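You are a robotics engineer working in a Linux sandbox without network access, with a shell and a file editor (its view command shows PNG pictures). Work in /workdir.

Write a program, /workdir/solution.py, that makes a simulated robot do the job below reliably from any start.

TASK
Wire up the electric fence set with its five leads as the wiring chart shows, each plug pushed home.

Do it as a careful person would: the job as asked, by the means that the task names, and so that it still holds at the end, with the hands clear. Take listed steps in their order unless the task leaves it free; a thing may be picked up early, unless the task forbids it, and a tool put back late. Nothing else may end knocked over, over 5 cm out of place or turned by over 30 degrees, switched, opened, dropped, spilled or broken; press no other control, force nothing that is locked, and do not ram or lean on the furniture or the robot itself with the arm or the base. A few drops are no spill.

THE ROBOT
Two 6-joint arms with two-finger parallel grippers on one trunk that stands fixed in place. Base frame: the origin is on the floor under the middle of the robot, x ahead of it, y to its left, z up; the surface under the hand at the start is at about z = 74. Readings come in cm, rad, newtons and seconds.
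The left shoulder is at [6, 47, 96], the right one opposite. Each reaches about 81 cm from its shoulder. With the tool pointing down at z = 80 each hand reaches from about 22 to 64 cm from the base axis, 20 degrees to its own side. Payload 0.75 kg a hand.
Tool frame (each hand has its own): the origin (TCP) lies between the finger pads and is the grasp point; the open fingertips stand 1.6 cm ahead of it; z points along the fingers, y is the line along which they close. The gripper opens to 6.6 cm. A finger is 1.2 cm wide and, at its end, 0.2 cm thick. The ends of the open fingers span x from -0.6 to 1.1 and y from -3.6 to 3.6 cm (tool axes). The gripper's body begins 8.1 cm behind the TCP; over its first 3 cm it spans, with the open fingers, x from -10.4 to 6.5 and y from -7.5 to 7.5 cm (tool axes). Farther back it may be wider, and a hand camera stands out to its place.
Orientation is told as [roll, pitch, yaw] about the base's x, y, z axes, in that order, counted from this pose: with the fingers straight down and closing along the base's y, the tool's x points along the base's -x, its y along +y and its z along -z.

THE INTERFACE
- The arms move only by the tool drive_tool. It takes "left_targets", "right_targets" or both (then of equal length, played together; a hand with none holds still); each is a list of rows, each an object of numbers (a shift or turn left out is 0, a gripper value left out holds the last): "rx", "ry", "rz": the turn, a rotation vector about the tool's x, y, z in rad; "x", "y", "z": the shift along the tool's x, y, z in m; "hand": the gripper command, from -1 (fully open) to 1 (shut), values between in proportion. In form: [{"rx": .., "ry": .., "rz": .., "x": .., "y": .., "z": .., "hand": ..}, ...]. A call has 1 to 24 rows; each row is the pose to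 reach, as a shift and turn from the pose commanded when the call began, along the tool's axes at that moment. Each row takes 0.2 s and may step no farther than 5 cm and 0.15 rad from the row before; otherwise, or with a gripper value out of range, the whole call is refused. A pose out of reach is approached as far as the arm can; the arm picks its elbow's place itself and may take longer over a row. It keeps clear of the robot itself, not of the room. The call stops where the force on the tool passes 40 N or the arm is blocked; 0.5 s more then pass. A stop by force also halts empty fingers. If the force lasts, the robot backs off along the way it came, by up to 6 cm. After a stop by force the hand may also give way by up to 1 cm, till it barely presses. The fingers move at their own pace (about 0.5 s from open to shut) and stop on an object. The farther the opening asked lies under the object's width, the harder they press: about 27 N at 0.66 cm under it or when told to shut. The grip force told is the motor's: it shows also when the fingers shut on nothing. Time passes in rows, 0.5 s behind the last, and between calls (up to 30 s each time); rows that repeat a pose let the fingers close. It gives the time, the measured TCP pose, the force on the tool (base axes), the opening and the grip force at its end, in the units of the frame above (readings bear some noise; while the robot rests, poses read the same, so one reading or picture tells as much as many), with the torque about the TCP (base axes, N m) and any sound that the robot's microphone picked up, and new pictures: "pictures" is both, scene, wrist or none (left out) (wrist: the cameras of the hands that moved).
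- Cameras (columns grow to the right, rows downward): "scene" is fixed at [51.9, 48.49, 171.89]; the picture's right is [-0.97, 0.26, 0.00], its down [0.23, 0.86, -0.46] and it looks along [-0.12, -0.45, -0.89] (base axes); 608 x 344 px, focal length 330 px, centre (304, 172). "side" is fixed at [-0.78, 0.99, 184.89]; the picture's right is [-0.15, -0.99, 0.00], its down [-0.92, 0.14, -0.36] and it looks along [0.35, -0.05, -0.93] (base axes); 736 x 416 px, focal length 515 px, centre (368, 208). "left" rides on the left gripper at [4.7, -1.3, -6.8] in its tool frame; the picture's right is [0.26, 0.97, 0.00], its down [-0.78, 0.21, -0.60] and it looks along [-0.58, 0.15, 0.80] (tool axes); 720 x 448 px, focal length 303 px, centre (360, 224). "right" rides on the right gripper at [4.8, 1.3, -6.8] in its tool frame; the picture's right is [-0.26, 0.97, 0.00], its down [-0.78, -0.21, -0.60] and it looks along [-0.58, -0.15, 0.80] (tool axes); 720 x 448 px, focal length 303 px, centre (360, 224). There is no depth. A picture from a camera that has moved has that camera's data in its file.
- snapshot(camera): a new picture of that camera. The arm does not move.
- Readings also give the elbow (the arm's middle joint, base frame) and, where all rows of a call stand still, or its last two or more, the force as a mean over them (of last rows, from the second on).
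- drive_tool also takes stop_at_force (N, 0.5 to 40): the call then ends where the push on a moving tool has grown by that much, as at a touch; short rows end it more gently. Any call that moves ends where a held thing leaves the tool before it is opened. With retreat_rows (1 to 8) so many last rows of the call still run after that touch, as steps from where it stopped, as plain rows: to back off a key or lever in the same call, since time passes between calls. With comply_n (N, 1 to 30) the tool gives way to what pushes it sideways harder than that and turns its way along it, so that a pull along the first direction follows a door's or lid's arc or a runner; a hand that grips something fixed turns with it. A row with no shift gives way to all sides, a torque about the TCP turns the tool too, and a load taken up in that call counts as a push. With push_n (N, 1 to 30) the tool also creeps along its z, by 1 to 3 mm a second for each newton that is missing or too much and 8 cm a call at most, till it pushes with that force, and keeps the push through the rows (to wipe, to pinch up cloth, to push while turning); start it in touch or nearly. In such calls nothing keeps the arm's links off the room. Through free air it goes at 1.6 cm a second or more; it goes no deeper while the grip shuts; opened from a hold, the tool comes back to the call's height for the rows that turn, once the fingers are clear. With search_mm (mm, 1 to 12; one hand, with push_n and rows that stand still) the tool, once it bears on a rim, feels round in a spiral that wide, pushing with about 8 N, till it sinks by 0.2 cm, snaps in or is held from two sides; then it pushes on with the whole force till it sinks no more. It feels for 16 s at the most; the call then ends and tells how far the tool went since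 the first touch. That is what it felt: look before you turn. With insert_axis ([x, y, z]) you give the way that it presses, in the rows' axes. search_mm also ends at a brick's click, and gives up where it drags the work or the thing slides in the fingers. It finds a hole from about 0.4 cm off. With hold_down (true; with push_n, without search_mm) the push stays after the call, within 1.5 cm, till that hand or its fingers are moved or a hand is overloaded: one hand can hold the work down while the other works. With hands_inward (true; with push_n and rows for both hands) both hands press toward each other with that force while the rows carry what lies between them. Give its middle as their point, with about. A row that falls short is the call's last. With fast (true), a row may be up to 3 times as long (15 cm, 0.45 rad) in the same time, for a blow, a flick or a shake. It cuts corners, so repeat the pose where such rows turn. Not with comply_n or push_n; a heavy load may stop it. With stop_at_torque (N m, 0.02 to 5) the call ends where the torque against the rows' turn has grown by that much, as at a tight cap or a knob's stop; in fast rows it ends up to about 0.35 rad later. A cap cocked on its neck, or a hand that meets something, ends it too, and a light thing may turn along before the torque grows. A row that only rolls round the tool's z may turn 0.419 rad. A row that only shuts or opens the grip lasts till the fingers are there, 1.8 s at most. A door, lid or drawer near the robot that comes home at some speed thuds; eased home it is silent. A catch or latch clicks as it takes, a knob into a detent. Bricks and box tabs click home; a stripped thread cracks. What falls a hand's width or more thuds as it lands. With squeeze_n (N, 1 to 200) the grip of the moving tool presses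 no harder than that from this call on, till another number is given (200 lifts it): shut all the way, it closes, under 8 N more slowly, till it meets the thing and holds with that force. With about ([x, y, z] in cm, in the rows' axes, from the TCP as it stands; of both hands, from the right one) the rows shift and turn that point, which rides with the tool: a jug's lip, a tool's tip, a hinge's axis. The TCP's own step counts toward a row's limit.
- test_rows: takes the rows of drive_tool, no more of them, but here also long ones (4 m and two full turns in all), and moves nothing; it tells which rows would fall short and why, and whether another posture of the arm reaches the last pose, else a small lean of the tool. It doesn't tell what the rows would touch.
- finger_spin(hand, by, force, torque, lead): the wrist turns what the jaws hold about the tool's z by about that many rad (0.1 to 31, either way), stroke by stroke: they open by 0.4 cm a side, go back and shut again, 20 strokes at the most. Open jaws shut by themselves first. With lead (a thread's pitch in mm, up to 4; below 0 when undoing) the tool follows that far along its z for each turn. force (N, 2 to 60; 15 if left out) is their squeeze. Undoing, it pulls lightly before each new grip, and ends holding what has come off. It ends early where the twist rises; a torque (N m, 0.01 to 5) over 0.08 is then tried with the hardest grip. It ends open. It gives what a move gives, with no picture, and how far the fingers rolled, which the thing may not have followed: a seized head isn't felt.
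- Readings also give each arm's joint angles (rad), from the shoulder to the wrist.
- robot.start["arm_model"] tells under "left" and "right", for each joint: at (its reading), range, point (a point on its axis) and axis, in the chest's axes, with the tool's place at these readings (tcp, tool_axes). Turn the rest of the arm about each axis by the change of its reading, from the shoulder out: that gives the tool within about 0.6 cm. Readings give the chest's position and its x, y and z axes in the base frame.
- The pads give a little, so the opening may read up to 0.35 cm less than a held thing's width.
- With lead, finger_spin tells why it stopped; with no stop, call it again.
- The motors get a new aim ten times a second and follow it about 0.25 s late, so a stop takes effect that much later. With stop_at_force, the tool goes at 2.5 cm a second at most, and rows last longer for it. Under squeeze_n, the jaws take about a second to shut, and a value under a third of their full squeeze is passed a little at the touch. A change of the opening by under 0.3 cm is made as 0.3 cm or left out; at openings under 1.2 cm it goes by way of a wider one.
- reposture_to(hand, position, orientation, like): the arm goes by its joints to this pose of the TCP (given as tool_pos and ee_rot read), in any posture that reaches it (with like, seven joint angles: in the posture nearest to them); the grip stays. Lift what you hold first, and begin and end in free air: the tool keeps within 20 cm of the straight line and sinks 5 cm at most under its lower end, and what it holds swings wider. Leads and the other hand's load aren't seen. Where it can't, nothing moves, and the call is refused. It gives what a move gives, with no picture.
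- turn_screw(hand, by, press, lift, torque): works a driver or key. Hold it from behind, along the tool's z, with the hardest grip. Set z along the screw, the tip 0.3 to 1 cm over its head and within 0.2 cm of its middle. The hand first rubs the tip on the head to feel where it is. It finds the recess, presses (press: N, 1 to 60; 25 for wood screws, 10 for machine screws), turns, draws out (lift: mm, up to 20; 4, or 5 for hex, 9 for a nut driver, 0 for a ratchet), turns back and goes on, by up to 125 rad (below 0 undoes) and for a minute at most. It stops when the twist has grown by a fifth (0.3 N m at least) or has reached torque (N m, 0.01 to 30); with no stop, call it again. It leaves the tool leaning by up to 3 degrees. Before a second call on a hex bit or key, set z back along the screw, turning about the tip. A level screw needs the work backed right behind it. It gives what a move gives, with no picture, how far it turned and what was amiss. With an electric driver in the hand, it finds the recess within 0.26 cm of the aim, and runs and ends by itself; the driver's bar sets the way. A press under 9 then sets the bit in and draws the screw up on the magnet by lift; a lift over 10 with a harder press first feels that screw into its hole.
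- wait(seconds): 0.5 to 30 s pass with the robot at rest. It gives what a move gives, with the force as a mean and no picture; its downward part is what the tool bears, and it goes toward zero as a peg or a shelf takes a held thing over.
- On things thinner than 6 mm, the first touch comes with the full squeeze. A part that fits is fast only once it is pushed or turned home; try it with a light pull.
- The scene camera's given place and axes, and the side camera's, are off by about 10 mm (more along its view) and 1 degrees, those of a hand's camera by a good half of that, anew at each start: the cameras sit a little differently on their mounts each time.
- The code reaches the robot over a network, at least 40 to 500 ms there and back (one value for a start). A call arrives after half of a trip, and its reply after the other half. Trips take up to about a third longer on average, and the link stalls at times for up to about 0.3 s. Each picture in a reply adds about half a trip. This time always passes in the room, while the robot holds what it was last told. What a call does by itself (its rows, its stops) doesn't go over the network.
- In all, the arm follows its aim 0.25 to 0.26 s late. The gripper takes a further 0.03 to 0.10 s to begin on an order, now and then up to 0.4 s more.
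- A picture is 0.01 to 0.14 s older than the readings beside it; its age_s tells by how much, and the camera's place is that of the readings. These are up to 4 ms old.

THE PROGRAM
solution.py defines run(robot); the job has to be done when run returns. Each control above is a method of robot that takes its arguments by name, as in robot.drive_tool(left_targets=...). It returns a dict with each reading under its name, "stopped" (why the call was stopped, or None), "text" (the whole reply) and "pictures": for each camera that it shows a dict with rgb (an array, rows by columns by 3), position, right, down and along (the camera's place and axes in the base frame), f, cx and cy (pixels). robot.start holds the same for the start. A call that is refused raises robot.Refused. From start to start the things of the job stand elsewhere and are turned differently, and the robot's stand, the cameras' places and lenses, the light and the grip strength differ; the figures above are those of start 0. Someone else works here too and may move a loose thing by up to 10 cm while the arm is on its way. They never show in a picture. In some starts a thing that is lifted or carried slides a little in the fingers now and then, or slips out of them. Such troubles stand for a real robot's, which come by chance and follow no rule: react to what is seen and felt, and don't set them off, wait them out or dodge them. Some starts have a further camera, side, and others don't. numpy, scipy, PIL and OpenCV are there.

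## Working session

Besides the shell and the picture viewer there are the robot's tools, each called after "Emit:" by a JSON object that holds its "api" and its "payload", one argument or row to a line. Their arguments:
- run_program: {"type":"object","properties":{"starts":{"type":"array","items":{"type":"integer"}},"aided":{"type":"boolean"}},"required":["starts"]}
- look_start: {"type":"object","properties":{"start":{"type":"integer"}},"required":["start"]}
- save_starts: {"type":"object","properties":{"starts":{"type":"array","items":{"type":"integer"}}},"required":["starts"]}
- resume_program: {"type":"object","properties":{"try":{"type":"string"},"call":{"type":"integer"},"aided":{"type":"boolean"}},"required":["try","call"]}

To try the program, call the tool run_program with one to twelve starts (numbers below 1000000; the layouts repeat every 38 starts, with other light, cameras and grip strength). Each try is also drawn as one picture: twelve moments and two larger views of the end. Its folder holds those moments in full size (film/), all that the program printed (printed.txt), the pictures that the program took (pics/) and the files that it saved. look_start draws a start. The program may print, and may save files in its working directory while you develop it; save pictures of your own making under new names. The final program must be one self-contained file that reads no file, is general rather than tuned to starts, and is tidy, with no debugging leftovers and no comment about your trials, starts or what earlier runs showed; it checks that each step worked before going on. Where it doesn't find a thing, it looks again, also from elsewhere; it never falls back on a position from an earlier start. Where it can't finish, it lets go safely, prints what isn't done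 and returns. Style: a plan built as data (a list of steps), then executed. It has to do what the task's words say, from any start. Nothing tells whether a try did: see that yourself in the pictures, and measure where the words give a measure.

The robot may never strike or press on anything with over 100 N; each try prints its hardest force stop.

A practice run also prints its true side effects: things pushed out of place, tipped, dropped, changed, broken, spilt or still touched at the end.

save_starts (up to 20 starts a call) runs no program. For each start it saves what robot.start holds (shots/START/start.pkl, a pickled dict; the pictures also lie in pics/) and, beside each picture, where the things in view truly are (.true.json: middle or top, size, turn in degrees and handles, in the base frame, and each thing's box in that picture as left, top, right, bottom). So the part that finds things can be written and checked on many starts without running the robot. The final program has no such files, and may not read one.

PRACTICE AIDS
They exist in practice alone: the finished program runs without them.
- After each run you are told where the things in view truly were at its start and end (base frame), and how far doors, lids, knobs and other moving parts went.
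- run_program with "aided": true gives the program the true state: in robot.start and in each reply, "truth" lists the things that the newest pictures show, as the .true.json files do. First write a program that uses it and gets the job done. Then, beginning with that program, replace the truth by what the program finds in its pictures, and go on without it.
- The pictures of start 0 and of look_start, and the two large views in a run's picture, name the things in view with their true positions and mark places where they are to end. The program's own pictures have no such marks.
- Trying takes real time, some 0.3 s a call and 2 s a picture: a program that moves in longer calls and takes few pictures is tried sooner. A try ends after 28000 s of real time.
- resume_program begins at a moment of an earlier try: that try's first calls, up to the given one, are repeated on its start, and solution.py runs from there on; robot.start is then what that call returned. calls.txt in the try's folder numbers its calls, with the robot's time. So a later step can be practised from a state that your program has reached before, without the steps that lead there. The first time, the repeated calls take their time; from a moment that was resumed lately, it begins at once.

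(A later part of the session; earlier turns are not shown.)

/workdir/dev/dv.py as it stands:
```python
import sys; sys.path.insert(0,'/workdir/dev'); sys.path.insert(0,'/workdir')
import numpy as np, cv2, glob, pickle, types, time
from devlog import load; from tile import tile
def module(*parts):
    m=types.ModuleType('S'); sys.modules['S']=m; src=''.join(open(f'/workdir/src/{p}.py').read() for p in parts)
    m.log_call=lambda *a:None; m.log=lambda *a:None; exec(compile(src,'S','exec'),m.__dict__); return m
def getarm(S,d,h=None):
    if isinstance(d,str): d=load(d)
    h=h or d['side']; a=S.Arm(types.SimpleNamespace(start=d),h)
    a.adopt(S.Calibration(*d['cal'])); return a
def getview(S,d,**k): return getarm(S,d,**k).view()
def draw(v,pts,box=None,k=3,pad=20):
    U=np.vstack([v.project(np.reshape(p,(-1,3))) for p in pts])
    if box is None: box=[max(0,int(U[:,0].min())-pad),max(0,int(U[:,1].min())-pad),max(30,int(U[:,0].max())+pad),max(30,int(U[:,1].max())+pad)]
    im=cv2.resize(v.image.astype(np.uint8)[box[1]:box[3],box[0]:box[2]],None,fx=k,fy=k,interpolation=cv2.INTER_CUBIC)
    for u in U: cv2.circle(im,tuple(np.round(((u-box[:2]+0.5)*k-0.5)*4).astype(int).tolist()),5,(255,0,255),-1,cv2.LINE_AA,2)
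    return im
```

```bash
cd /workdir; cat dev/sum.sh; cat dev/lg.sh; cat dev/show.py | head -40; cat dev/tr.py; cat dev/devlog.py; dev/sum.sh runs/037_start* | cut -c1-170
```

```text
#!/bin/bash
# short summary of a run's log
for d in "$@"; do echo "== $d"; awk '/^  \[[0-9]+\]/{n=$1; if ($0 ~ /stopped|left the tool|thud/) print n, substr($0, index($0,"stopped"),110)} /^TROUBLE|^plug in|^The |^NOT|regrip|felt depth|CRASH|Error/{print n, $0}' $d/log.txt | sed "s/TROUBLE in the step '[^']*'/TROUBLE/" | grep -v "is home\." | cut -c1-140; done
#!/bin/bash
# lg.sh RUN from to
awk -v a=$2 -v b=$3 '/^  \[[0-9]+\]/{n=substr($1,2,length($1)-2)+0} n>=a && n<=b' /workdir/runs/$1/log.txt | grep -v "candidate\|^     wide" | sed 's/ q=\[[^]]*\]//; s/stops so far.*//; s/np.float64//g; s/array//g' | cut -c1-${4:-200}
from dv import *
# show.py RUN N...  (whole pictures)
run=sys.argv[1]; ims=[]
for n in sys.argv[2:]:
    d=load(f'../runs/{run}/d/{int(n):04d}.pkl'); ims.append(d['pictures'][d['side']]['rgb'])
tile(ims,2,labels=sys.argv[2:],scale=1 if len(ims)<=4 else 0.85)
from dv import *
# tr.py RUN colour from to : truth over time
run,col,a,b=sys.argv[1],sys.argv[2],int(sys.argv[3]),int(sys.argv[4]); last=None
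for f in sorted(glob.glob(f'../runs/{run}/d/*.pkl')):
    n=int(f[-8:-4])
    if a<=n<=b:
        d=pickle.load(open(f,'rb')); T=[(t['centre'],t.get('yaw'),t.get('tilt')) for t in d.get('truth',[]) if t['name']==col+' jack plug']
        if T and T!=last: print(n,*T); last=T
import pickle, time, os, builtins, numpy as np, cv2
np.set_printoptions(precision=2,suppress=True,linewidth=200)
_F=[]; N=[0]; T0=time.time()
def log(*a):
    if not _F: _F.append(open('log.txt','w'))
    builtins.print(*a,file=_F[0],flush=True)
def log_call(arm,n,options):
    import sys
    r=arm.reply; h=arm.side; N[0]+=1
    fw=sys._getframe(1).f_globals['forward']; p=fw(h,arm.aim)[0]
    extra=[l for l in r['text'].split('\n') if l and not l.startswith(('t:','left_','right_','chest','left joints','right joints','pictures'))]
    log(f"  [{N[0]}] t={r['t']:.0f} {h[0]} n={n} p={arm.place} e={arm.place-p} F={np.round(r[h+'_wrist_force']).astype(int)} w={arm.opening} q={arm.joints}",'PIC' if r.get('pictures') else '',r['stopped'] or '',' | '.join(extra)[:300] if (r['stopped'] or options or 'reach' in r['text'] or 'heard' in r['text']) else '')
    with open('tab.txt','a') as f: builtins.print(N[0],int(h=='left'),int('push_n' in options),*np.round(np.r_[arm.joints,arm.aim,r[h+'_wrist_force'],r[h+'_ft_torque']],5),file=f)
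    if r.get('pictures'):
        d={k:v for k,v in r.items() if k!='pictures'}; d['pictures']={c:dict(p,rgb=cv2.imencode('.png',p['rgb'])[1]) for c,p in r['pictures'].items()}
        c=arm.calibration; d.update(side=h,cal=(c.offsets,c.camera,c.camera_axes),n=N[0]); os.makedirs('d',exist_ok=True); pickle.dump(d,open(f'd/{N[0]:04d}.pkl','wb'))
def load(f):
    d=pickle.load(open(f,'rb'))
    for p in d['pictures'].values():
        if p['rgb'].ndim<3: p['rgb']=cv2.imdecode(p['rgb'],1)
    return d

def log_truth(arm,colour):
    T=[(t['name'][:3],t['centre'],t.get('yaw'),t.get('tilt')) for t in arm.reply.get('truth',[]) if 'plug' in t['name'] and colour in t['name']]
    if T and colour: log('   truth',T)
== runs/037_start0
[15] plug in blue BATERIA 12 V left [45.28 37.97 74.62]
[63] stopped in row 3 (left hand): it sank and bears again, or is held from two sides; the commanded pose is now th
[64]    felt depth 0.92
[88]    regrip at height 0.55
[110]    regrip at height 0.53
[132] plug in blue REGULADOR BAT left [40.91 -4.84 74.6 ]
[154] stopped in row 3 (left hand): it sank and bears again, or is held from two sides; the commanded pose is now th
[155]    felt depth 0.94
[178] plug in green TESTE TERRA right [ 42.92 -53.66  74.59]
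[232]    regrip at height 1.57
[254]    regrip at height 0.18
[273] plug in green ELETRIFICADOR TERRA right [ 40.94 -18.08  74.59]
[341]    regrip at height 1.16
[363]    regrip at height 1.00
[384] plug in yellow REGULADOR SOL left [36.85  2.54 74.48]
[433] stopped in row 2 (left hand): the held thing left the tool; the commanded pose is now the measured one stopped
[438]    regrip at height 0.37
[460] plug in yellow PAINEL SOL left [41.71 30.77 74.35]
[497] stopped in row 3 (left hand): it sank and bears again, or is held from two sides; the commanded pose is now th
[498]    felt depth 1.82
[519] plug in black REGULADOR CARGA right [29.2   6.21 74.43]
[566] plug in black ELETRIFICADOR 12 V right [ 40.58 -15.1   74.91]
[616] plug in red TESTE CERCA right [ 28.63 -37.68  74.45]
[667] plug in red ELETRIFICADOR CERCA right [ 35.21 -17.01  74.71]
== runs/037_start12
[16] plug in yellow REGULADOR SOL left [40.29 -0.27 74.55]
[69]    regrip at height 0.11
[91] plug in yellow PAINEL SOL left [40.32 28.93 74.64]
[154]    regrip at height 0.47
[177] plug in green TESTE TERRA right [ 36.19 -45.51  74.77]
[230]    regrip at height 1.09
[252] plug in green ELETRIFICADOR TERRA right [ 41.49 -18.37  74.74]
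[318]    regrip at height 0.44
[340] plug in red TESTE CERCA right [ 40.71 -47.31  74.76]
[365] stopped in row 3 (right hand): it sank and bears again, or is held from two sides; the commanded pose is now t
[366]    felt depth 1.09
[386] plug in red ELETRIFICADOR CERCA right [ 42.16 -25.14  74.57]
[451] plug in blue REGULADOR BAT left [32.45 -4.33 74.47]
[469] stopped in row 3 (left hand): it sank and bears again, or is held from two sides; the commanded pose is now th
[470]    felt depth 1.18
[494]    regrip at height 1.10
[517]    regrip at height 0.68
[533] plug in blue BATERIA 12 V left [38.61 21.12 74.47]
[598] plug in black REGULADOR CARGA right [27.34  0.89 74.72]
[621] stopped in row 3 (right hand): it sank and bears again, or is held from two sides; the commanded pose is now t
[622]    felt depth 1.78
[643] plug in black ELETRIFICADOR 12 V right [ 41.24 -15.82  74.74]
[695]    regrip at height 2.03
== runs/037_start15
[17] plug in yellow PAINEL SOL left [37.34 35.56 74.4 ]
[79] plug in yellow REGULADOR SOL left [39.17  5.78 74.48]
[133] TROUBLE: the socket does not show.
[134] plug in yellow REGULADOR SOL left [33.07 12.05 74.69]
[199]    regrip at height 0.74
[221]    regrip at height 0.46
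[242] plug in green TESTE TERRA right [ 35.39 -45.3   74.54]
[270] stopped in row 3 (right hand): it sank and bears again, or is held from two sides; the commanded pose is now t
[271]    felt depth 1.72
[291] plug in green ELETRIFICADOR TERRA right [ 40.64 -18.85  74.73]
[355]    regrip at height 1.78
[373] plug in red TESTE CERCA right [ 26.17 -42.27  74.46]
[398] stopped in row 3 (right hand): it sank and bears again, or is held from two sides; the commanded pose is now t
[399]    felt depth 1.80
[419] plug in red ELETRIFICADOR CERCA right [ 37.01 -15.44  74.58]
[483]    regrip at height 1.87
[505] plug in blue BATERIA 12 V left [26.42 30.33 74.68]
[561] plug in blue REGULADOR BAT left [31.48  1.88 74.65]
[628] plug in black REGULADOR CARGA right [22.87  6.44 74.44]
[632] TROUBLE: the black plug does not show from close by.
[633] plug in black ELETRIFICADOR 12 V right [ 24.23 -19.86  74.35]
[637] TROUBLE: the black plug does not show from close by.
[639] plug in black REGULADOR CARGA left [22.86  6.53 74.34]
[643] TROUBLE: the black plug does not show from close by.
[645] plug in black REGULADOR CARGA right [22.84  6.56 74.31]
[649] TROUBLE: the black plug does not show from close by.
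[650] plug in black ELETRIFICADOR 12 V right [ 24.26 -19.88  74.25]
[727]    regrip at height 1.77
[747] plug in black REGULADOR CARGA left [39.26  1.06 74.71]
== runs/037_start20
[15] plug in yellow PAINEL SOL left [38.7  27.44 74.67]
[71]    regrip at height 1.87
[92] plug in yellow REGULADOR SOL right [42.01 -1.2  74.88]
[157]    regrip at height 1.13
[179] plug in green TESTE TERRA right [ 36.24 -49.47  74.71]
[235]    regrip at height 0.80
[254] plug in green ELETRIFICADOR TERRA right [ 41.62 -23.36  74.61]
[316] plug in red ELETRIFICADOR CERCA right [ 33.21 -20.97  74.43]
[369] plug in red TESTE CERCA right [ 38.23 -43.6   74.79]
[430] plug in black REGULADOR CARGA right [29.15  6.16 74.29]
[486]    regrip at height 1.11
[507] plug in black ELETRIFICADOR 12 V right [ 40.29 -20.67  74.82]
[563]    regrip at height 0.32
[585] plug in blue BATERIA 12 V left [31.31 21.54 74.54]
[637]    regrip at height 0.25
[657] plug in blue REGULADOR BAT right [37.53 -9.12 74.73]
[738]    regrip at height 1.06
[761]    regrip at height 1.05
== runs/037_start23
[16] plug in green TESTE TERRA right [ 46.47 -53.8   74.52]
[84]    regrip at height 1.10
[101] plug in green ELETRIFICADOR TERRA right [ 41.34 -15.88  74.76]
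[170] plug in yellow REGULADOR SOL left [38.49 -1.13 74.49]
[196] stopped in row 3 (left hand): it sank and bears again, or is held from two sides; the commanded pose is now th
[197]    felt depth 1.70
[216] plug in yellow PAINEL SOL left [41.38 31.23 74.42]
[262] stopped in row 3 (left hand): it sank and bears again, or is held from two sides; the commanded pose is now th
[263]    felt depth 1.80
[283] plug in red ELETRIFICADOR CERCA right [ 32.11 -17.61  74.68]
[336] plug in red TESTE CERCA right [ 39.28 -38.86  74.63]
[398] plug in blue REGULADOR BAT left [33.33 -3.19 74.55]
[419]    felt depth 0.25
[444] stopped in row 3 (left hand): it sank and bears again, or is held from two sides; the commanded pose is now th
[445]    felt depth 1.58
[466] plug in blue BATERIA 12 V left [36.12 19.59 74.59]
[537] plug in black REGULADOR CARGA right [27.44  0.03 74.56]
[541] TROUBLE: the black plug does not show from close by.
[543] plug in black REGULADOR CARGA left [27.46  0.03 74.65]
[617] plug in black ELETRIFICADOR 12 V right [ 38.48 -14.58  74.82]
== runs/037_start3
[15] plug in yellow REGULADOR SOL left [37.12  0.88 74.65]
[74]    regrip at height 1.13
[94] plug in yellow PAINEL SOL left [40.98 30.26 74.68]
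[133] stopped in row 3 (left hand): it sank and bears again, or is held from two sides; the commanded pose is now th
[134]    felt depth 1.05
[158] plug in green ELETRIFICADOR TERRA right [ 36.26 -17.88  74.7 ]
[213]    regrip at height 0.21
[234] plug in green TESTE TERRA right [ 41.16 -46.47  75.43]
[300] plug in red ELETRIFICADOR CERCA right [33.4  -8.4  74.75]
[350]    regrip at height 1.19
[372] plug in red TESTE CERCA right [ 37.67 -37.62  74.72]
[444]    regrip at height 0.48
[466] plug in black ELETRIFICADOR 12 V right [ 26.4  -31.39  74.55]
[516]    regrip at height 1.16
[539]    regrip at height 0.70
[556] plug in black REGULADOR CARGA right [38.28 -1.21 74.55]
[583] stopped in row 3 (right hand): it sank and bears again, or is held from two sides; the commanded pose is now t
[584]    felt depth 1.79
[608]    regrip at height 0.00
[623]    regrip at height 0.22
[646]    regrip at height 0.26
[664] The black plug in REGULADOR CARGA is NOT home.
[670] plug in blue REGULADOR BAT right [22.36 -9.57 74.89]
[728] stopped in row 2 (right hand): the held thing left the tool; the commanded pose is now the measured one heard:
[735]    regrip at height 0.00
[758] plug in blue BATERIA 12 V left [28.69 13.45 74.63]
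[825]    regrip at height 1.25
== runs/037_start30
[15] plug in yellow REGULADOR SOL left [40.5   1.23 74.46]
[72] plug in yellow PAINEL SOL left [41.18 30.49 74.38]
[112] stopped in row 3 (left hand): it sank and bears again, or is held from two sides; the commanded pose is now th
[113]    felt depth 1.81
[134] plug in green ELETRIFICADOR TERRA right [ 40.28 -12.16  74.66]
[179] plug in green TESTE TERRA right [ 39.15 -45.9   74.53]
[246]    regrip at height 1.24
[268]    regrip at height 0.60
[285] plug in red ELETRIFICADOR CERCA right [ 35.33 -15.14  74.74]
[344]    regrip at height 1.02
[365] plug in red TESTE CERCA right [ 40.38 -39.7   74.66]
[402] stopped in row 3 (right hand): it sank and bears again, or is held from two sides; the commanded pose is now t
[403]    felt depth 1.81
[422] plug in blue REGULADOR BAT left [30.76 -2.08 74.54]
[447] stopped in row 3 (left hand): it sank and bears again, or is held from two sides; the commanded pose is now th
[448]    felt depth 1.79
[466] plug in blue BATERIA 12 V left [38.12 21.58 74.65]
[527] plug in black REGULADOR CARGA right [27.87  9.78 74.68]
[585]    regrip at height 1.94
[591] stopped in row 2 (right hand): the force on the tool passed its limit at 40 N (the readings are from after the
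[596]    regrip at height 2.11
[615] plug in black ELETRIFICADOR 12 V right [ 38.96 -16.46  75.1 ]
[667] TROUBLE: the black plug does not sit well in the fingers.
[668] plug in black ELETRIFICADOR 12 V right [38.61 -9.39 74.51]
[722]    regrip at height 1.98
[745]    regrip at height 0.09
== runs/037_start4
[16] plug in yellow REGULADOR SOL left [39.18  1.46 74.56]
[67]    regrip at height 0.38
[87] plug in yellow PAINEL SOL left [41.63 30.96 74.41]
[162] plug in green ELETRIFICADOR TERRA right [ 38.9  -16.73  74.66]
[219]    regrip at height 1.05
[241] plug in green TESTE TERRA right [ 41.3  -47.57  74.59]
[285] TROUBLE: the green plug does not sit well in the fingers.
[286] plug in green TESTE TERRA right [ 37.84 -45.68  74.76]
[342]    regrip at height 1.29
[365] plug in blue REGULADOR BAT left [35.18 -2.98 74.53]
[420]    regrip at height 2.00
[442] plug in blue BATERIA 12 V left [39.17 24.23 74.48]
[511] plug in red ELETRIFICADOR CERCA right [ 32.6  -20.76  74.83]
[560] stopped in row 1 (right hand): the held thing left the tool; the commanded pose is now the measured one stoppe
[565]    regrip at height 0.00
[587]    regrip at height 0.80
[609]    regrip at height 0.68
[629] plug in red TESTE CERCA right [ 36.49 -36.86  74.45]
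[683]    regrip at height 1.18
[710] plug in black REGULADOR CARGA right [ 35.55 -15.16  74.78]
[776]    regrip at height 1.45
[797] plug in black ELETRIFICADOR 12 V right [ 43.25 -21.07  75.36]
[879]    regrip at height 0.94
[901]    regrip at height 0.12
== runs/037_start6
[15] plug in yellow REGULADOR SOL left [40.78 -9.28 74.52]
[68]    regrip at height 1.16
[90] plug in yellow PAINEL SOL left [43.49 21.37 74.37]
[134] TROUBLE: the yellow plug does not sit well in the fingers.
[135] plug in yellow PAINEL SOL left [40.16 16.68 74.2 ]
[177] stopped in row 3 (left hand): it sank and bears again, or is held from two sides; the commanded pose is now th
[178]    felt depth 1.81
[199] plug in blue BATERIA 12 V left [35.27 24.69 74.52]
[220] stopped in row 3 (left hand): it sank and bears again, or is held from two sides; the commanded pose is now th
[221]    felt depth 0.93
[244] plug in blue REGULADOR BAT right [ 36.13 -12.69  74.37]
[309] plug in green TESTE TERRA right [ 29.96 -57.45  74.61]
[363]    regrip at height 1.14
[381] plug in green ELETRIFICADOR TERRA right [ 41.32 -29.95  74.67]
[416] TROUBLE: the green plug does not sit well in the fingers.
[417] plug in green ELETRIFICADOR TERRA right [ 38.03 -39.33  74.76]
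[428] TROUBLE: the fingers did not close on the green plug alone.
[429] plug in green ELETRIFICADOR TERRA right [ 37.94 -39.33  74.57]
[440] TROUBLE: the fingers did not close on the green plug alone.
[441] plug in red ELETRIFICADOR CERCA right [ 35.72 -40.53  74.73]
[486] TROUBLE: the red plug does not sit well in the fingers.
[487] plug in red TESTE CERCA right [ 38.24 -79.3   74.5 ]
[540] plug in red ELETRIFICADOR CERCA right [ 32.46 -40.83  74.74]
[608]    regrip at height 0.70
[626] plug in black REGULADOR CARGA right [ 30.9  -13.71  74.56]
[693]    regrip at height 1.08
[715] plug in black ELETRIFICADOR 12 V right [ 41.48 -26.45  74.6 ]
[771]    regrip at height 1.25
[793] plug in green ELETRIFICADOR TERRA right [ 43.63 -29.94  74.68]
[870]    regrip at height 1.95
[892]    regrip at height 0.52
[914]    regrip at height 0.13
== runs/037_start9
[17] plug in green TESTE TERRA right [ 38.85 -47.22  74.81]
[73]    regrip at height 1.10
[95] plug in green ELETRIFICADOR TERRA right [ 40.47 -18.78  74.72]
[153] plug in yellow PAINEL SOL left [38.75 32.39 74.58]
[206]    regrip at height 1.57
[223] plug in yellow REGULADOR SOL left [40.03  5.46 74.57]
[287] plug in red ELETRIFICADOR CERCA right [ 32.57 -23.66  74.73]
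[344] plug in red TESTE CERCA right [ 41.34 -41.15  74.11]
[414]    regrip at height 1.25
[436] plug in blue BATERIA 12 V left [31.97 25.24 74.61]
[488]    regrip at height 0.33
[510] plug in blue REGULADOR BAT left [31.78  1.19 74.74]
[578]    regrip at height 0.70
[595] plug in black REGULADOR CARGA right [26.82  8.07 74.76]
[649] plug in black ELETRIFICADOR 12 V right [ 40.79 -15.87  75.16]
```

```bash
cd /workdir; dev/lg.sh 037_start15 112 135 190; awk '/^  \[[0-9]+\]/{n=substr($1,2,length($1)-2)+0} n>=625 && n<=650' runs/037_start15/log.txt | grep -v "^  \[" | sed 's/np.float64//g; s/array//g' | cut -c1-200; ls runs/037_start15/d | sed -n '1,400p' | tr '\n' ' ' | grep -o "01[23][0-9]\|06[234][0-9]" | tr '\n' ' '
```

```text
  [112] t=188 l n=1 p=[32.27 16.61 75.46] e=[ 0.64 -0.39  1.03] F=[-1  3 13] w=1.33   
   sunk, miss [ 0.32 -0.14 -0.3 ] up 0.43 Fz 13.2
  [113] t=189 l n=1 p=[32.27 16.62 75.45] e=[-0.    0.01 -0.  ] F=[-3  1  6] w=1.33   
  [114] t=190 l n=3 p=[32.26 16.62 75.46] e=[-0.01  0.01  0.01] F=[-4  2  4] w=1.26   
  [115] t=192 l n=4 p=[32.04 16.91 78.33] e=[-0.14  0.23 -1.2 ] F=[ 4 -3 -4] w=1.26   
  [116] t=193 l n=1 p=[32.02 16.92 78.36] e=[ 0.03 -0.05 -0.54] F=[ 4 -3 -4] w=1.26 PIC  
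   held [1.68 0.01 1.52] back 1.55 depth 0.93 angle 67.4 skew 0.0 tip [4.44 0.01 2.67] 0.78
  [117] t=198 l n=20 p=[43.95  6.53 87.63] e=[ 0.2  -0.2   0.91] F=[1 0 2] w=1.26   
  [118] t=200 l n=5 p=[45.77  3.5  87.23] e=[-0.13 -0.12  0.96] F=[-4  7  2] w=1.26 PIC  
   held [1.66 0.01 1.52] back 1.54 depth 0.92 angle 67.0 skew 0.0 tip [4.42 0.01 2.69] 0.71
   ring [49.88  6.26 80.27] moved [-0.14  0.02  0.05] 0.31
  [119] t=202 l n=3 p=[47.33  3.87 87.56] e=[-0.27  0.14 -1.31] F=[-1  2 -2] w=1.26 PIC  
   held [1.66 0.01 1.52] back 1.54 depth 0.92 angle 66.8 skew 0.1 tip [4.41 0.02 2.7 ] 0.72
   ring [50.02  6.24 80.22] moved [0. 0. 0.] 0.00
  [120] t=204 l n=6 p=[45.17  8.15 87.08] e=[-0.16 -0.12 -0.98] F=[ 2 -5 -4] w=1.26 PIC  
   held [1.66 0.01 1.51] back 1.54 depth 0.90 angle 66.5 skew 0.1 tip [4.41 0.02 2.7 ] 0.70
   ring [50.61  6.61 80.71] moved [0.59 0.37 0.49] 0.01
  [121] t=206 l n=1 p=[45.15  8.15 87.12] e=[-0.02 -0.    0.04] F=[ 1 -3 -1] w=1.26   
  [122] t=208 l n=4 p=[45.11  8.24 90.84] e=[-0.17  0.32 -0.98] F=[ 0 -2 -3] w=1.26   
spot [32.52 11.24 74.69] [-0.5  -0.87  0.  ] cost 3.4
  [123] t=213 l n=21 p=[35.3  14.78 78.89] e=[ 0.21 -0.69  1.08] F=[-5  3  3] w=1.26   
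  [124] t=214 l n=2 p=[35.43 14.73 78.86] e=[-0.04 -0.11  0.59] F=[-5  3  1] w=1.33   
  [125] t=216 l n=5 p=[33.6  13.29 76.4 ] e=[ 0.51 -0.23  0.91] F=[1 0 2] w=1.33   
  [126] t=217 l n=2 p=[33.76 13.17 75.72] e=[ 0.15 -0.    0.73] F=[-4  3  3] w=1.33   
  [127] t=218 l n=1 p=[33.7  13.18 75.46] e=[ 0.49 -0.37  0.86] F=[1 0 2] w=1.33   
  [128] t=219 l n=1 p=[33.69 13.19 75.45] e=[ 0.48 -0.39  1.1 ] F=[2 1 7] w=1.33   
  [129] t=220 l n=1 p=[33.7  13.18 75.44] e=[ 0.47 -0.41  1.1 ] F=[2 3 9] w=1.33   
  [130] t=221 l n=1 p=[33.7  13.17 75.44] e=[ 0.43 -0.4   1.1 ] F=[ 1  4 11] w=1.33   
   sunk, miss [ 0.31 -0.05 -0.29] up 0.42 Fz 11.1
  [131] t=222 l n=1 p=[33.71 13.16 75.45] e=[ 0.01 -0.01  0.01] F=[-3  4  7] w=1.33   
  [132] t=223 l n=3 p=[33.76 13.13 75.45] e=[ 0.06 -0.04  0.01] F=[-2  3  4] w=2.81   
  [133] t=224 l n=4 p=[34.41 14.84 79.19] e=[-0.28 -0.07 -1.2 ] F=[ 4 -4 -4] w=2.81   
TROUBLE in the step 'plug in one end of the yellow lead': the socket does not show.
  [134] t=228 l n=15 p=[ 33.25  17.98 103.95] e=[ 0.06  0.08 -1.04] F=[ 1  0 -3] w=1.33 PIC  
found yellow [(([33.07, 12.05, 74.69]), ([-0.97, -0.23, -0.  ]), (1.22))] expected [([39.17,  5.78, 74.48])]
   truth [('yel', [50.0, 27.5, 80.5], -95.0, 0), ('yel', [32.1, 11.9, 74.7], 104.0, 90)]
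plug in yellow REGULADOR SOL left [33.07 12.05 74.69]
  [135] t=233 l n=12 p=[30.43 21.38 85.43] e=[ 0.53 -0.15  0.9 ] F=[1 1 2] w=1.33 PIC  
   size up [33.15 11.98 74.53] [-0.96 -0.27 -0.03] -> [-0.97 -0.23  0.01] planes 0.83
   sized [33.06 12.1  74.69] [-0.97 -0.23  0.01] 0.69
   truth [('yel', [50.0, 27.5, 80.5], -95.0, 0), ('yel', [32.1, 11.9, 74.7], 104.0, 90)]
grasp [80.  0.] cost 3.0
     candidate black [18.61  0.18 74.62] [ 0.1  -1.   -0.01] dip 0.00 colour 0.00 support 0.27
     candidate black [22.87  6.44 74.44] [-0.2   0.98 -0.02] dip 0.00 colour 1.23 support 0.63
     candidate black [ 18.6  -10.08  74.77] [ 0.09  1.   -0.02] dip 0.00 colour 0.00 support 0.27
     candidate black [ 18.4  -11.03  74.78] [-0.17 -0.99  0.03] dip 0.00 colour 1.23 support 0.20
     candidate black [18.63  8.42 74.54] [0.11 0.99 0.02] dip 0.00 colour 0.00 support 0.29
     candidate black [ 24.17 -19.77  74.37] [-0.03 -1.   -0.  ] dip 0.00 colour 1.04 support 0.67
     candidate black [18.63 -5.18 74.66] [0.09 1.   0.01] dip 0.00 colour 0.00 support 0.24
     candidate black [18.53 -4.83 74.68] [-0.22 -0.98  0.02] dip 0.00 colour 1.02 support 0.26
found black [(([22.87,  6.44, 74.44]), ([-0.2 ,  0.98, -0.02]), (0.78)), (([ 24.17, -19.77,  74.37]), ([-0.03, -1.  , -0.  ]), (0.7))] expected [([22.64,  6.26, 74.73]), ([ 24.22, -19.81,  74.21])]
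   truth [('bla', [22.6, 7.4, 74.7], -169.0, 90), ('bla', [24.1, -20.8, 74.7], 179.0, 90)]
plug in black REGULADOR CARGA right [22.87  6.44 74.44]
TROUBLE in the step 'plug in one end of the black lead': the black plug does not show from close by.
     candidate black [22.86  6.46 74.3 ] [-0.21  0.98  0.01] dip 0.00 colour 1.21 support 0.65
     candidate black [18.63  0.2  74.71] [ 0.09 -1.   -0.02] dip 0.00 colour 0.00 support 0.27
     candidate black [ 24.23 -19.86  74.35] [ 0.01 -1.    0.03] dip 0.00 colour 1.03 support 0.66
     candidate black [ 18.38 -11.2   74.79] [-0.17 -0.98 -0.01] dip 0.00 colour 1.23 support 0.21
     candidate black [ 18.35 -10.27  74.74] [ 0.16  0.99 -0.02] dip 0.00 colour 0.00 support 0.28
     candidate black [18.33 -5.6  74.66] [ 0.17  0.98 -0.02] dip 0.00 colour 0.00 support 0.30
     candidate black [18.5  -5.73 74.65] [-0.2  -0.98  0.01] dip 0.00 colour 0.00 support 0.19
     candidate black [18.53 -3.63 74.67] [-0.2   0.98  0.01] dip 0.00 colour 0.00 support 0.20
     candidate black [18.45 -4.87 74.78] [-0.24 -0.97  0.03] dip 0.00 colour 0.00 support 0.26
found black [(([22.86,  6.46, 74.3 ]), ([-0.21,  0.98,  0.01]), (0.79)), (([ 24.23, -19.86,  74.35]), ([ 0.01, -1.  ,  0.03]), (0.68))] expected [([22.87,  6.44, 74.44]), ([ 24.17, -19.77,  74.37])]
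   truth [('bla', [22.6, 7.4, 74.7], -169.0, 90), ('bla', [24.1, -20.8, 74.7], 179.0, 90)]
plug in black ELETRIFICADOR 12 V right [ 24.23 -19.86  74.35]
     candidate black [ 24.49 -19.79  74.74] [0.16 0.99 0.  ] dip 0.00 colour 0.64 support 0.48
     candidate black [ 24.63 -19.8   74.84] [-0.04 -1.   -0.03] dip 0.00 colour 0.00 support 0.57
     candidate black [ 25.47 -19.33  76.46] [-0.05  0.94 -0.34] dip 0.45 colour 0.65 support 0.53
     candidate black [ 25.02 -19.87  75.61] [-0.12 -0.97 -0.21] dip 0.45 colour 0.00 support 0.58
     candidate black [ 25.   -19.47  76.76] [-0.52  0.13 -0.85] dip 0.90 colour 0.92 support 0.52
     candidate black [ 26.23 -19.47  78.03] [-0.19 -0.89 -0.42] dip 0.90 colour 0.00 support 0.62
     candidate black [ 45.3  -25.98  74.9 ] [-0.03  1.   -0.03] dip 0.00 colour 0.00 support 0.08
     candidate black [ 44.33 -25.98  77.02] [ 0.47 -0.45 -0.76] dip 0.45 colour -0.00 support 0.35
     candidate black [ 42.61 -23.56  77.33] [ 0.08  0.66 -0.75] dip 0.90 colour 0.00 support 0.09
     candidate black [ 43.82 -25.05  76.59] [ 0.13 -0.56 -0.82] dip 0.90 colour 0.00 support 0.14
     candidate black [ 42.42 -22.19  75.25] [ 0.9  -0.05 -0.44] dip 0.45 colour 0.00 support 0.19
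     candidate black [29.96 -2.82 74.6 ] [0.6  0.8  0.07] dip 0.00 colour 0.00 support 0.22
     candidate black [30.05 -3.32 75.15] [ 0.31  0.87 -0.38] dip 0.45 colour 0.74 support 0.24
     candidate black [30.29 -6.45 77.79] [-0.38 -0.36 -0.85] dip 0.90 colour 0.00 support 0.29
     candidate black [ 39.87 -42.61  75.93] [ 0.05 -0.9  -0.44] dip 0.45 colour 0.00 support 0.08
     candidate black [ 38.69 -39.31  76.88] [-0.33  0.14 -0.93] dip 0.90 colour 0.00 support 0.30
     candidate black [ 45.84 -31.22  74.45] [0.18 0.98 0.06] dip 0.00 colour 0.00 support 0.19
     candidate black [ 44.15 -26.95  77.85] [ 0.4  -0.56 -0.72] dip 0.90 colour 0.00 support 0.33
     candidate black [ 44.01 -27.44  77.86] [ 0.54 -0.29 -0.79] dip 0.90 colour 0.00 support 0.23
TROUBLE in the step 'plug in one end of the black lead': the black plug does not show from close by.
     candidate black [22.86  6.53 74.34] [-0.21  0.98  0.  ] dip 0.00 colour 1.19 support 0.65
     candidate black [ 24.23 -19.76  74.37] [-0.03 -1.   -0.01] dip 0.00 colour 1.06 support 0.65
     candidate black [18.63  0.79 74.76] [ 0.09 -1.   -0.02] dip 0.00 colour 0.00 support 0.27
     candidate black [ 18.43 -11.06  74.68] [-0.21 -0.98 -0.01] dip 0.00 colour 1.16 support 0.19
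     candidate black [ 18.59 -10.05  74.64] [ 0.1   1.   -0.01] dip 0.00 colour 0.00 support 0.25
     candidate black [32.65 18.22 74.55] [ 0.2  -0.98  0.03] dip 0.00 colour 0.00 support 0.28
     candidate black [18.57 -4.54 74.69] [-0.19 -0.98  0.03] dip 0.00 colour 0.00 support 0.25
     candidate black [18.65 -4.88 74.7 ] [ 0.09  1.   -0.01] dip 0.00 colour 0.00 support 0.23
found black [(([22.86,  6.53, 74.34]), ([-0.21,  0.98,  0.  ]), (0.77)), (([ 24.23, -19.76,  74.37]), ([-0.03, -1.  , -0.01]), (0.68))] expected [([22.86,  6.46, 74.3 ]), ([ 24.23, -19.86,  74.35])]
   truth [('bla', [22.6, 7.4, 74.7], -169.0, 90), ('bla', [24.1, -20.8, 74.7], 179.0, 90)]
plug in black REGULADOR CARGA left [22.86  6.53 74.34]
     candidate black [41.02  3.42 74.64] [ 0.99 -0.11 -0.05] dip 0.00 colour 1.20 support 0.38
     candidate black [40.95  4.2  75.78] [ 0.94 -0.25 -0.24] dip 0.45 colour 1.05 support 0.41
     candidate black [39.63  5.19 77.31] [ 0.64 -0.39 -0.66] dip 0.90 colour 1.02 support 0.37
     candidate black [23.12  6.23 74.66] [-0.19  0.98  0.02] dip 0.00 colour 0.00 support 0.57
     candidate black [23.78  6.82 75.78] [-0.25 -0.78 -0.58] dip 0.45 colour 0.00 support 0.52
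     candidate black [24.17  6.95 76.48] [-0.44  0.78 -0.45] dip 0.45 colour 0.00 support 0.56
     candidate black [24.3   7.82 77.04] [-0.52 -0.21 -0.83] dip 0.90 colour 0.00 support 0.42
     candidate black [ 25.98 -10.95  74.7 ] [ 0.11  0.99 -0.07] dip 0.00 colour 1.17 support 0.27
     candidate black [25.12 -9.13 75.32] [-0.09  0.9  -0.43] dip 0.45 colour -0.00 support 0.39
     candidate black [27.31 -7.08 78.03] [-0.14  0.38 -0.92] dip 0.90 colour 1.08 support 0.20
     candidate black [26.58 -2.6  76.38] [-0.3  -0.39 -0.87] dip 0.90 colour 0.00 support 0.55
     candidate black [32.73 22.1  76.61] [-0.11  0.72 -0.69] dip 0.45 colour 0.00 support 0.25
     candidate black [32.79 22.64 76.64] [-0.12  0.62 -0.77] dip 0.90 colour 0.84 support 0.20
     candidate black [39.41 19.68 74.56] [ 0.6  -0.8   0.05] dip 0.00 colour 0.00 support 0.10
     candidate black [39.01 18.99 76.27] [ 0.65 -0.41 -0.63] dip 0.45 colour 1.31 support 0.14
     candidate black [38.27 18.61 78.15] [ 0.53 -0.   -0.85] dip 0.90 colour 1.20 support 0.17
TROUBLE in the step 'plug in one end of the black lead': the black plug does not show from close by.
     candidate black [22.84  6.56 74.31] [-0.21  0.98  0.01] dip 0.00 colour 1.21 support 0.65
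     candidate black [18.6   0.33 74.66] [ 0.1   0.99 -0.  ] dip 0.00 colour 0.00 support 0.24
     candidate black [18.61  0.31 74.69] [ 0.09 -1.   -0.02] dip 0.00 colour 0.00 support 0.26
     candidate black [ 24.18 -19.74  74.43] [-0.02 -1.    0.03] dip 0.00 colour 1.05 support 0.64
     candidate black [ 18.34 -10.2   74.73] [-0.16 -0.99 -0.  ] dip 0.00 colour 1.23 support 0.21
     candidate black [ 18.2 -10.3  74.7] [ 0.19  0.98 -0.02] dip 0.00 colour 0.00 support 0.28
     candidate black [18.63  8.74 74.59] [ 0.09  1.   -0.01] dip 0.00 colour 0.84 support 0.25
     candidate black [18.51 -4.51 74.72] [-0.21 -0.98  0.03] dip 0.00 colour 0.00 support 0.27
     candidate black [18.2  -5.89 74.69] [ 0.22  0.97 -0.06] dip 0.00 colour 0.00 support 0.26
found black [(([22.84,  6.56, 74.31]), ([-0.21,  0.98,  0.01]), (0.79)), (([ 24.18, -19.74,  74.43]), ([-0.02, -1.  ,  0.03]), (0.68))] expected [([22.86,  6.53, 74.34]), ([ 24.23, -19.76,  74.37])]
   truth [('bla', [22.6, 7.4, 74.7], -169.0, 90), ('bla', [24.1, -20.8, 74.7], 179.0, 90)]
plug in black REGULADOR CARGA right [22.84  6.56 74.31]
TROUBLE in the step 'plug in one end of the black lead': the black plug does not show from close by.
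     candidate black [22.89  6.46 74.27] [-0.21  0.98  0.01] dip 0.00 colour 1.20 support 0.65
     candidate black [18.62  0.09 74.72] [ 0.09 -1.   -0.02] dip 0.00 colour 0.00 support 0.28
     candidate black [18.53  0.01 74.62] [ 0.12  0.99 -0.01] dip 0.00 colour 0.00 support 0.25
     candidate black [ 24.26 -19.88  74.25] [-0.01 -1.    0.  ] dip 0.00 colour 1.11 support 0.65
     candidate black [ 18.62 -10.26  74.72] [ 0.09  1.   -0.01] dip 0.00 colour 0.00 support 0.30
     candidate black [ 18.45 -10.38  74.74] [-0.17 -0.99  0.01] dip 0.00 colour 0.00 support 0.23
     candidate black [18.66 -0.6  74.7 ] [ 0.09 -1.   -0.  ] dip 0.00 colour 0.00 support 0.24
     candidate black [18.56 -2.51 74.65] [ 0.11  0.99 -0.01] dip 0.00 colour 0.00 support 0.22
     candidate black [18.25 -3.43 74.64] [ 0.2  -0.98 -0.01] dip 0.00 colour 0.00 support 0.29
     candidate black [18.39 -3.43 74.67] [-0.15  0.99  0.01] dip 0.00 colour 0.00 support 0.23
found black [(([22.89,  6.46, 74.27]), ([-0.21,  0.98,  0.01]), (0.78)), (([ 24.26, -19.88,  74.25]), ([-0.01, -1.  ,  0.  ]), (0.72))] expected [([22.84,  6.56, 74.31]), ([ 24.18, -19.74,  74.43])]
   truth [('bla', [22.6, 7.4, 74.7], -169.0, 90), ('bla', [24.1, -20.8, 74.7], 179.0, 90)]
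plug in black ELETRIFICADOR 12 V right [ 24.26 -19.88  74.25]
0120 0134 0135 0136 0137 0628 0629 0633 0634 0638 0640 0645 0646 
```

```bash
cd /workdir/dev; ls ../runs/037_start15/d | grep "^06[2-5]"; python show.py 037_start15 118 119 120 629 634 640
```

```text
0628.pkl
0629.pkl
0633.pkl
0634.pkl
0638.pkl
0640.pkl
0645.pkl
0646.pkl
0650.pkl
0651.pkl
0652.pkl
0653.pkl
```

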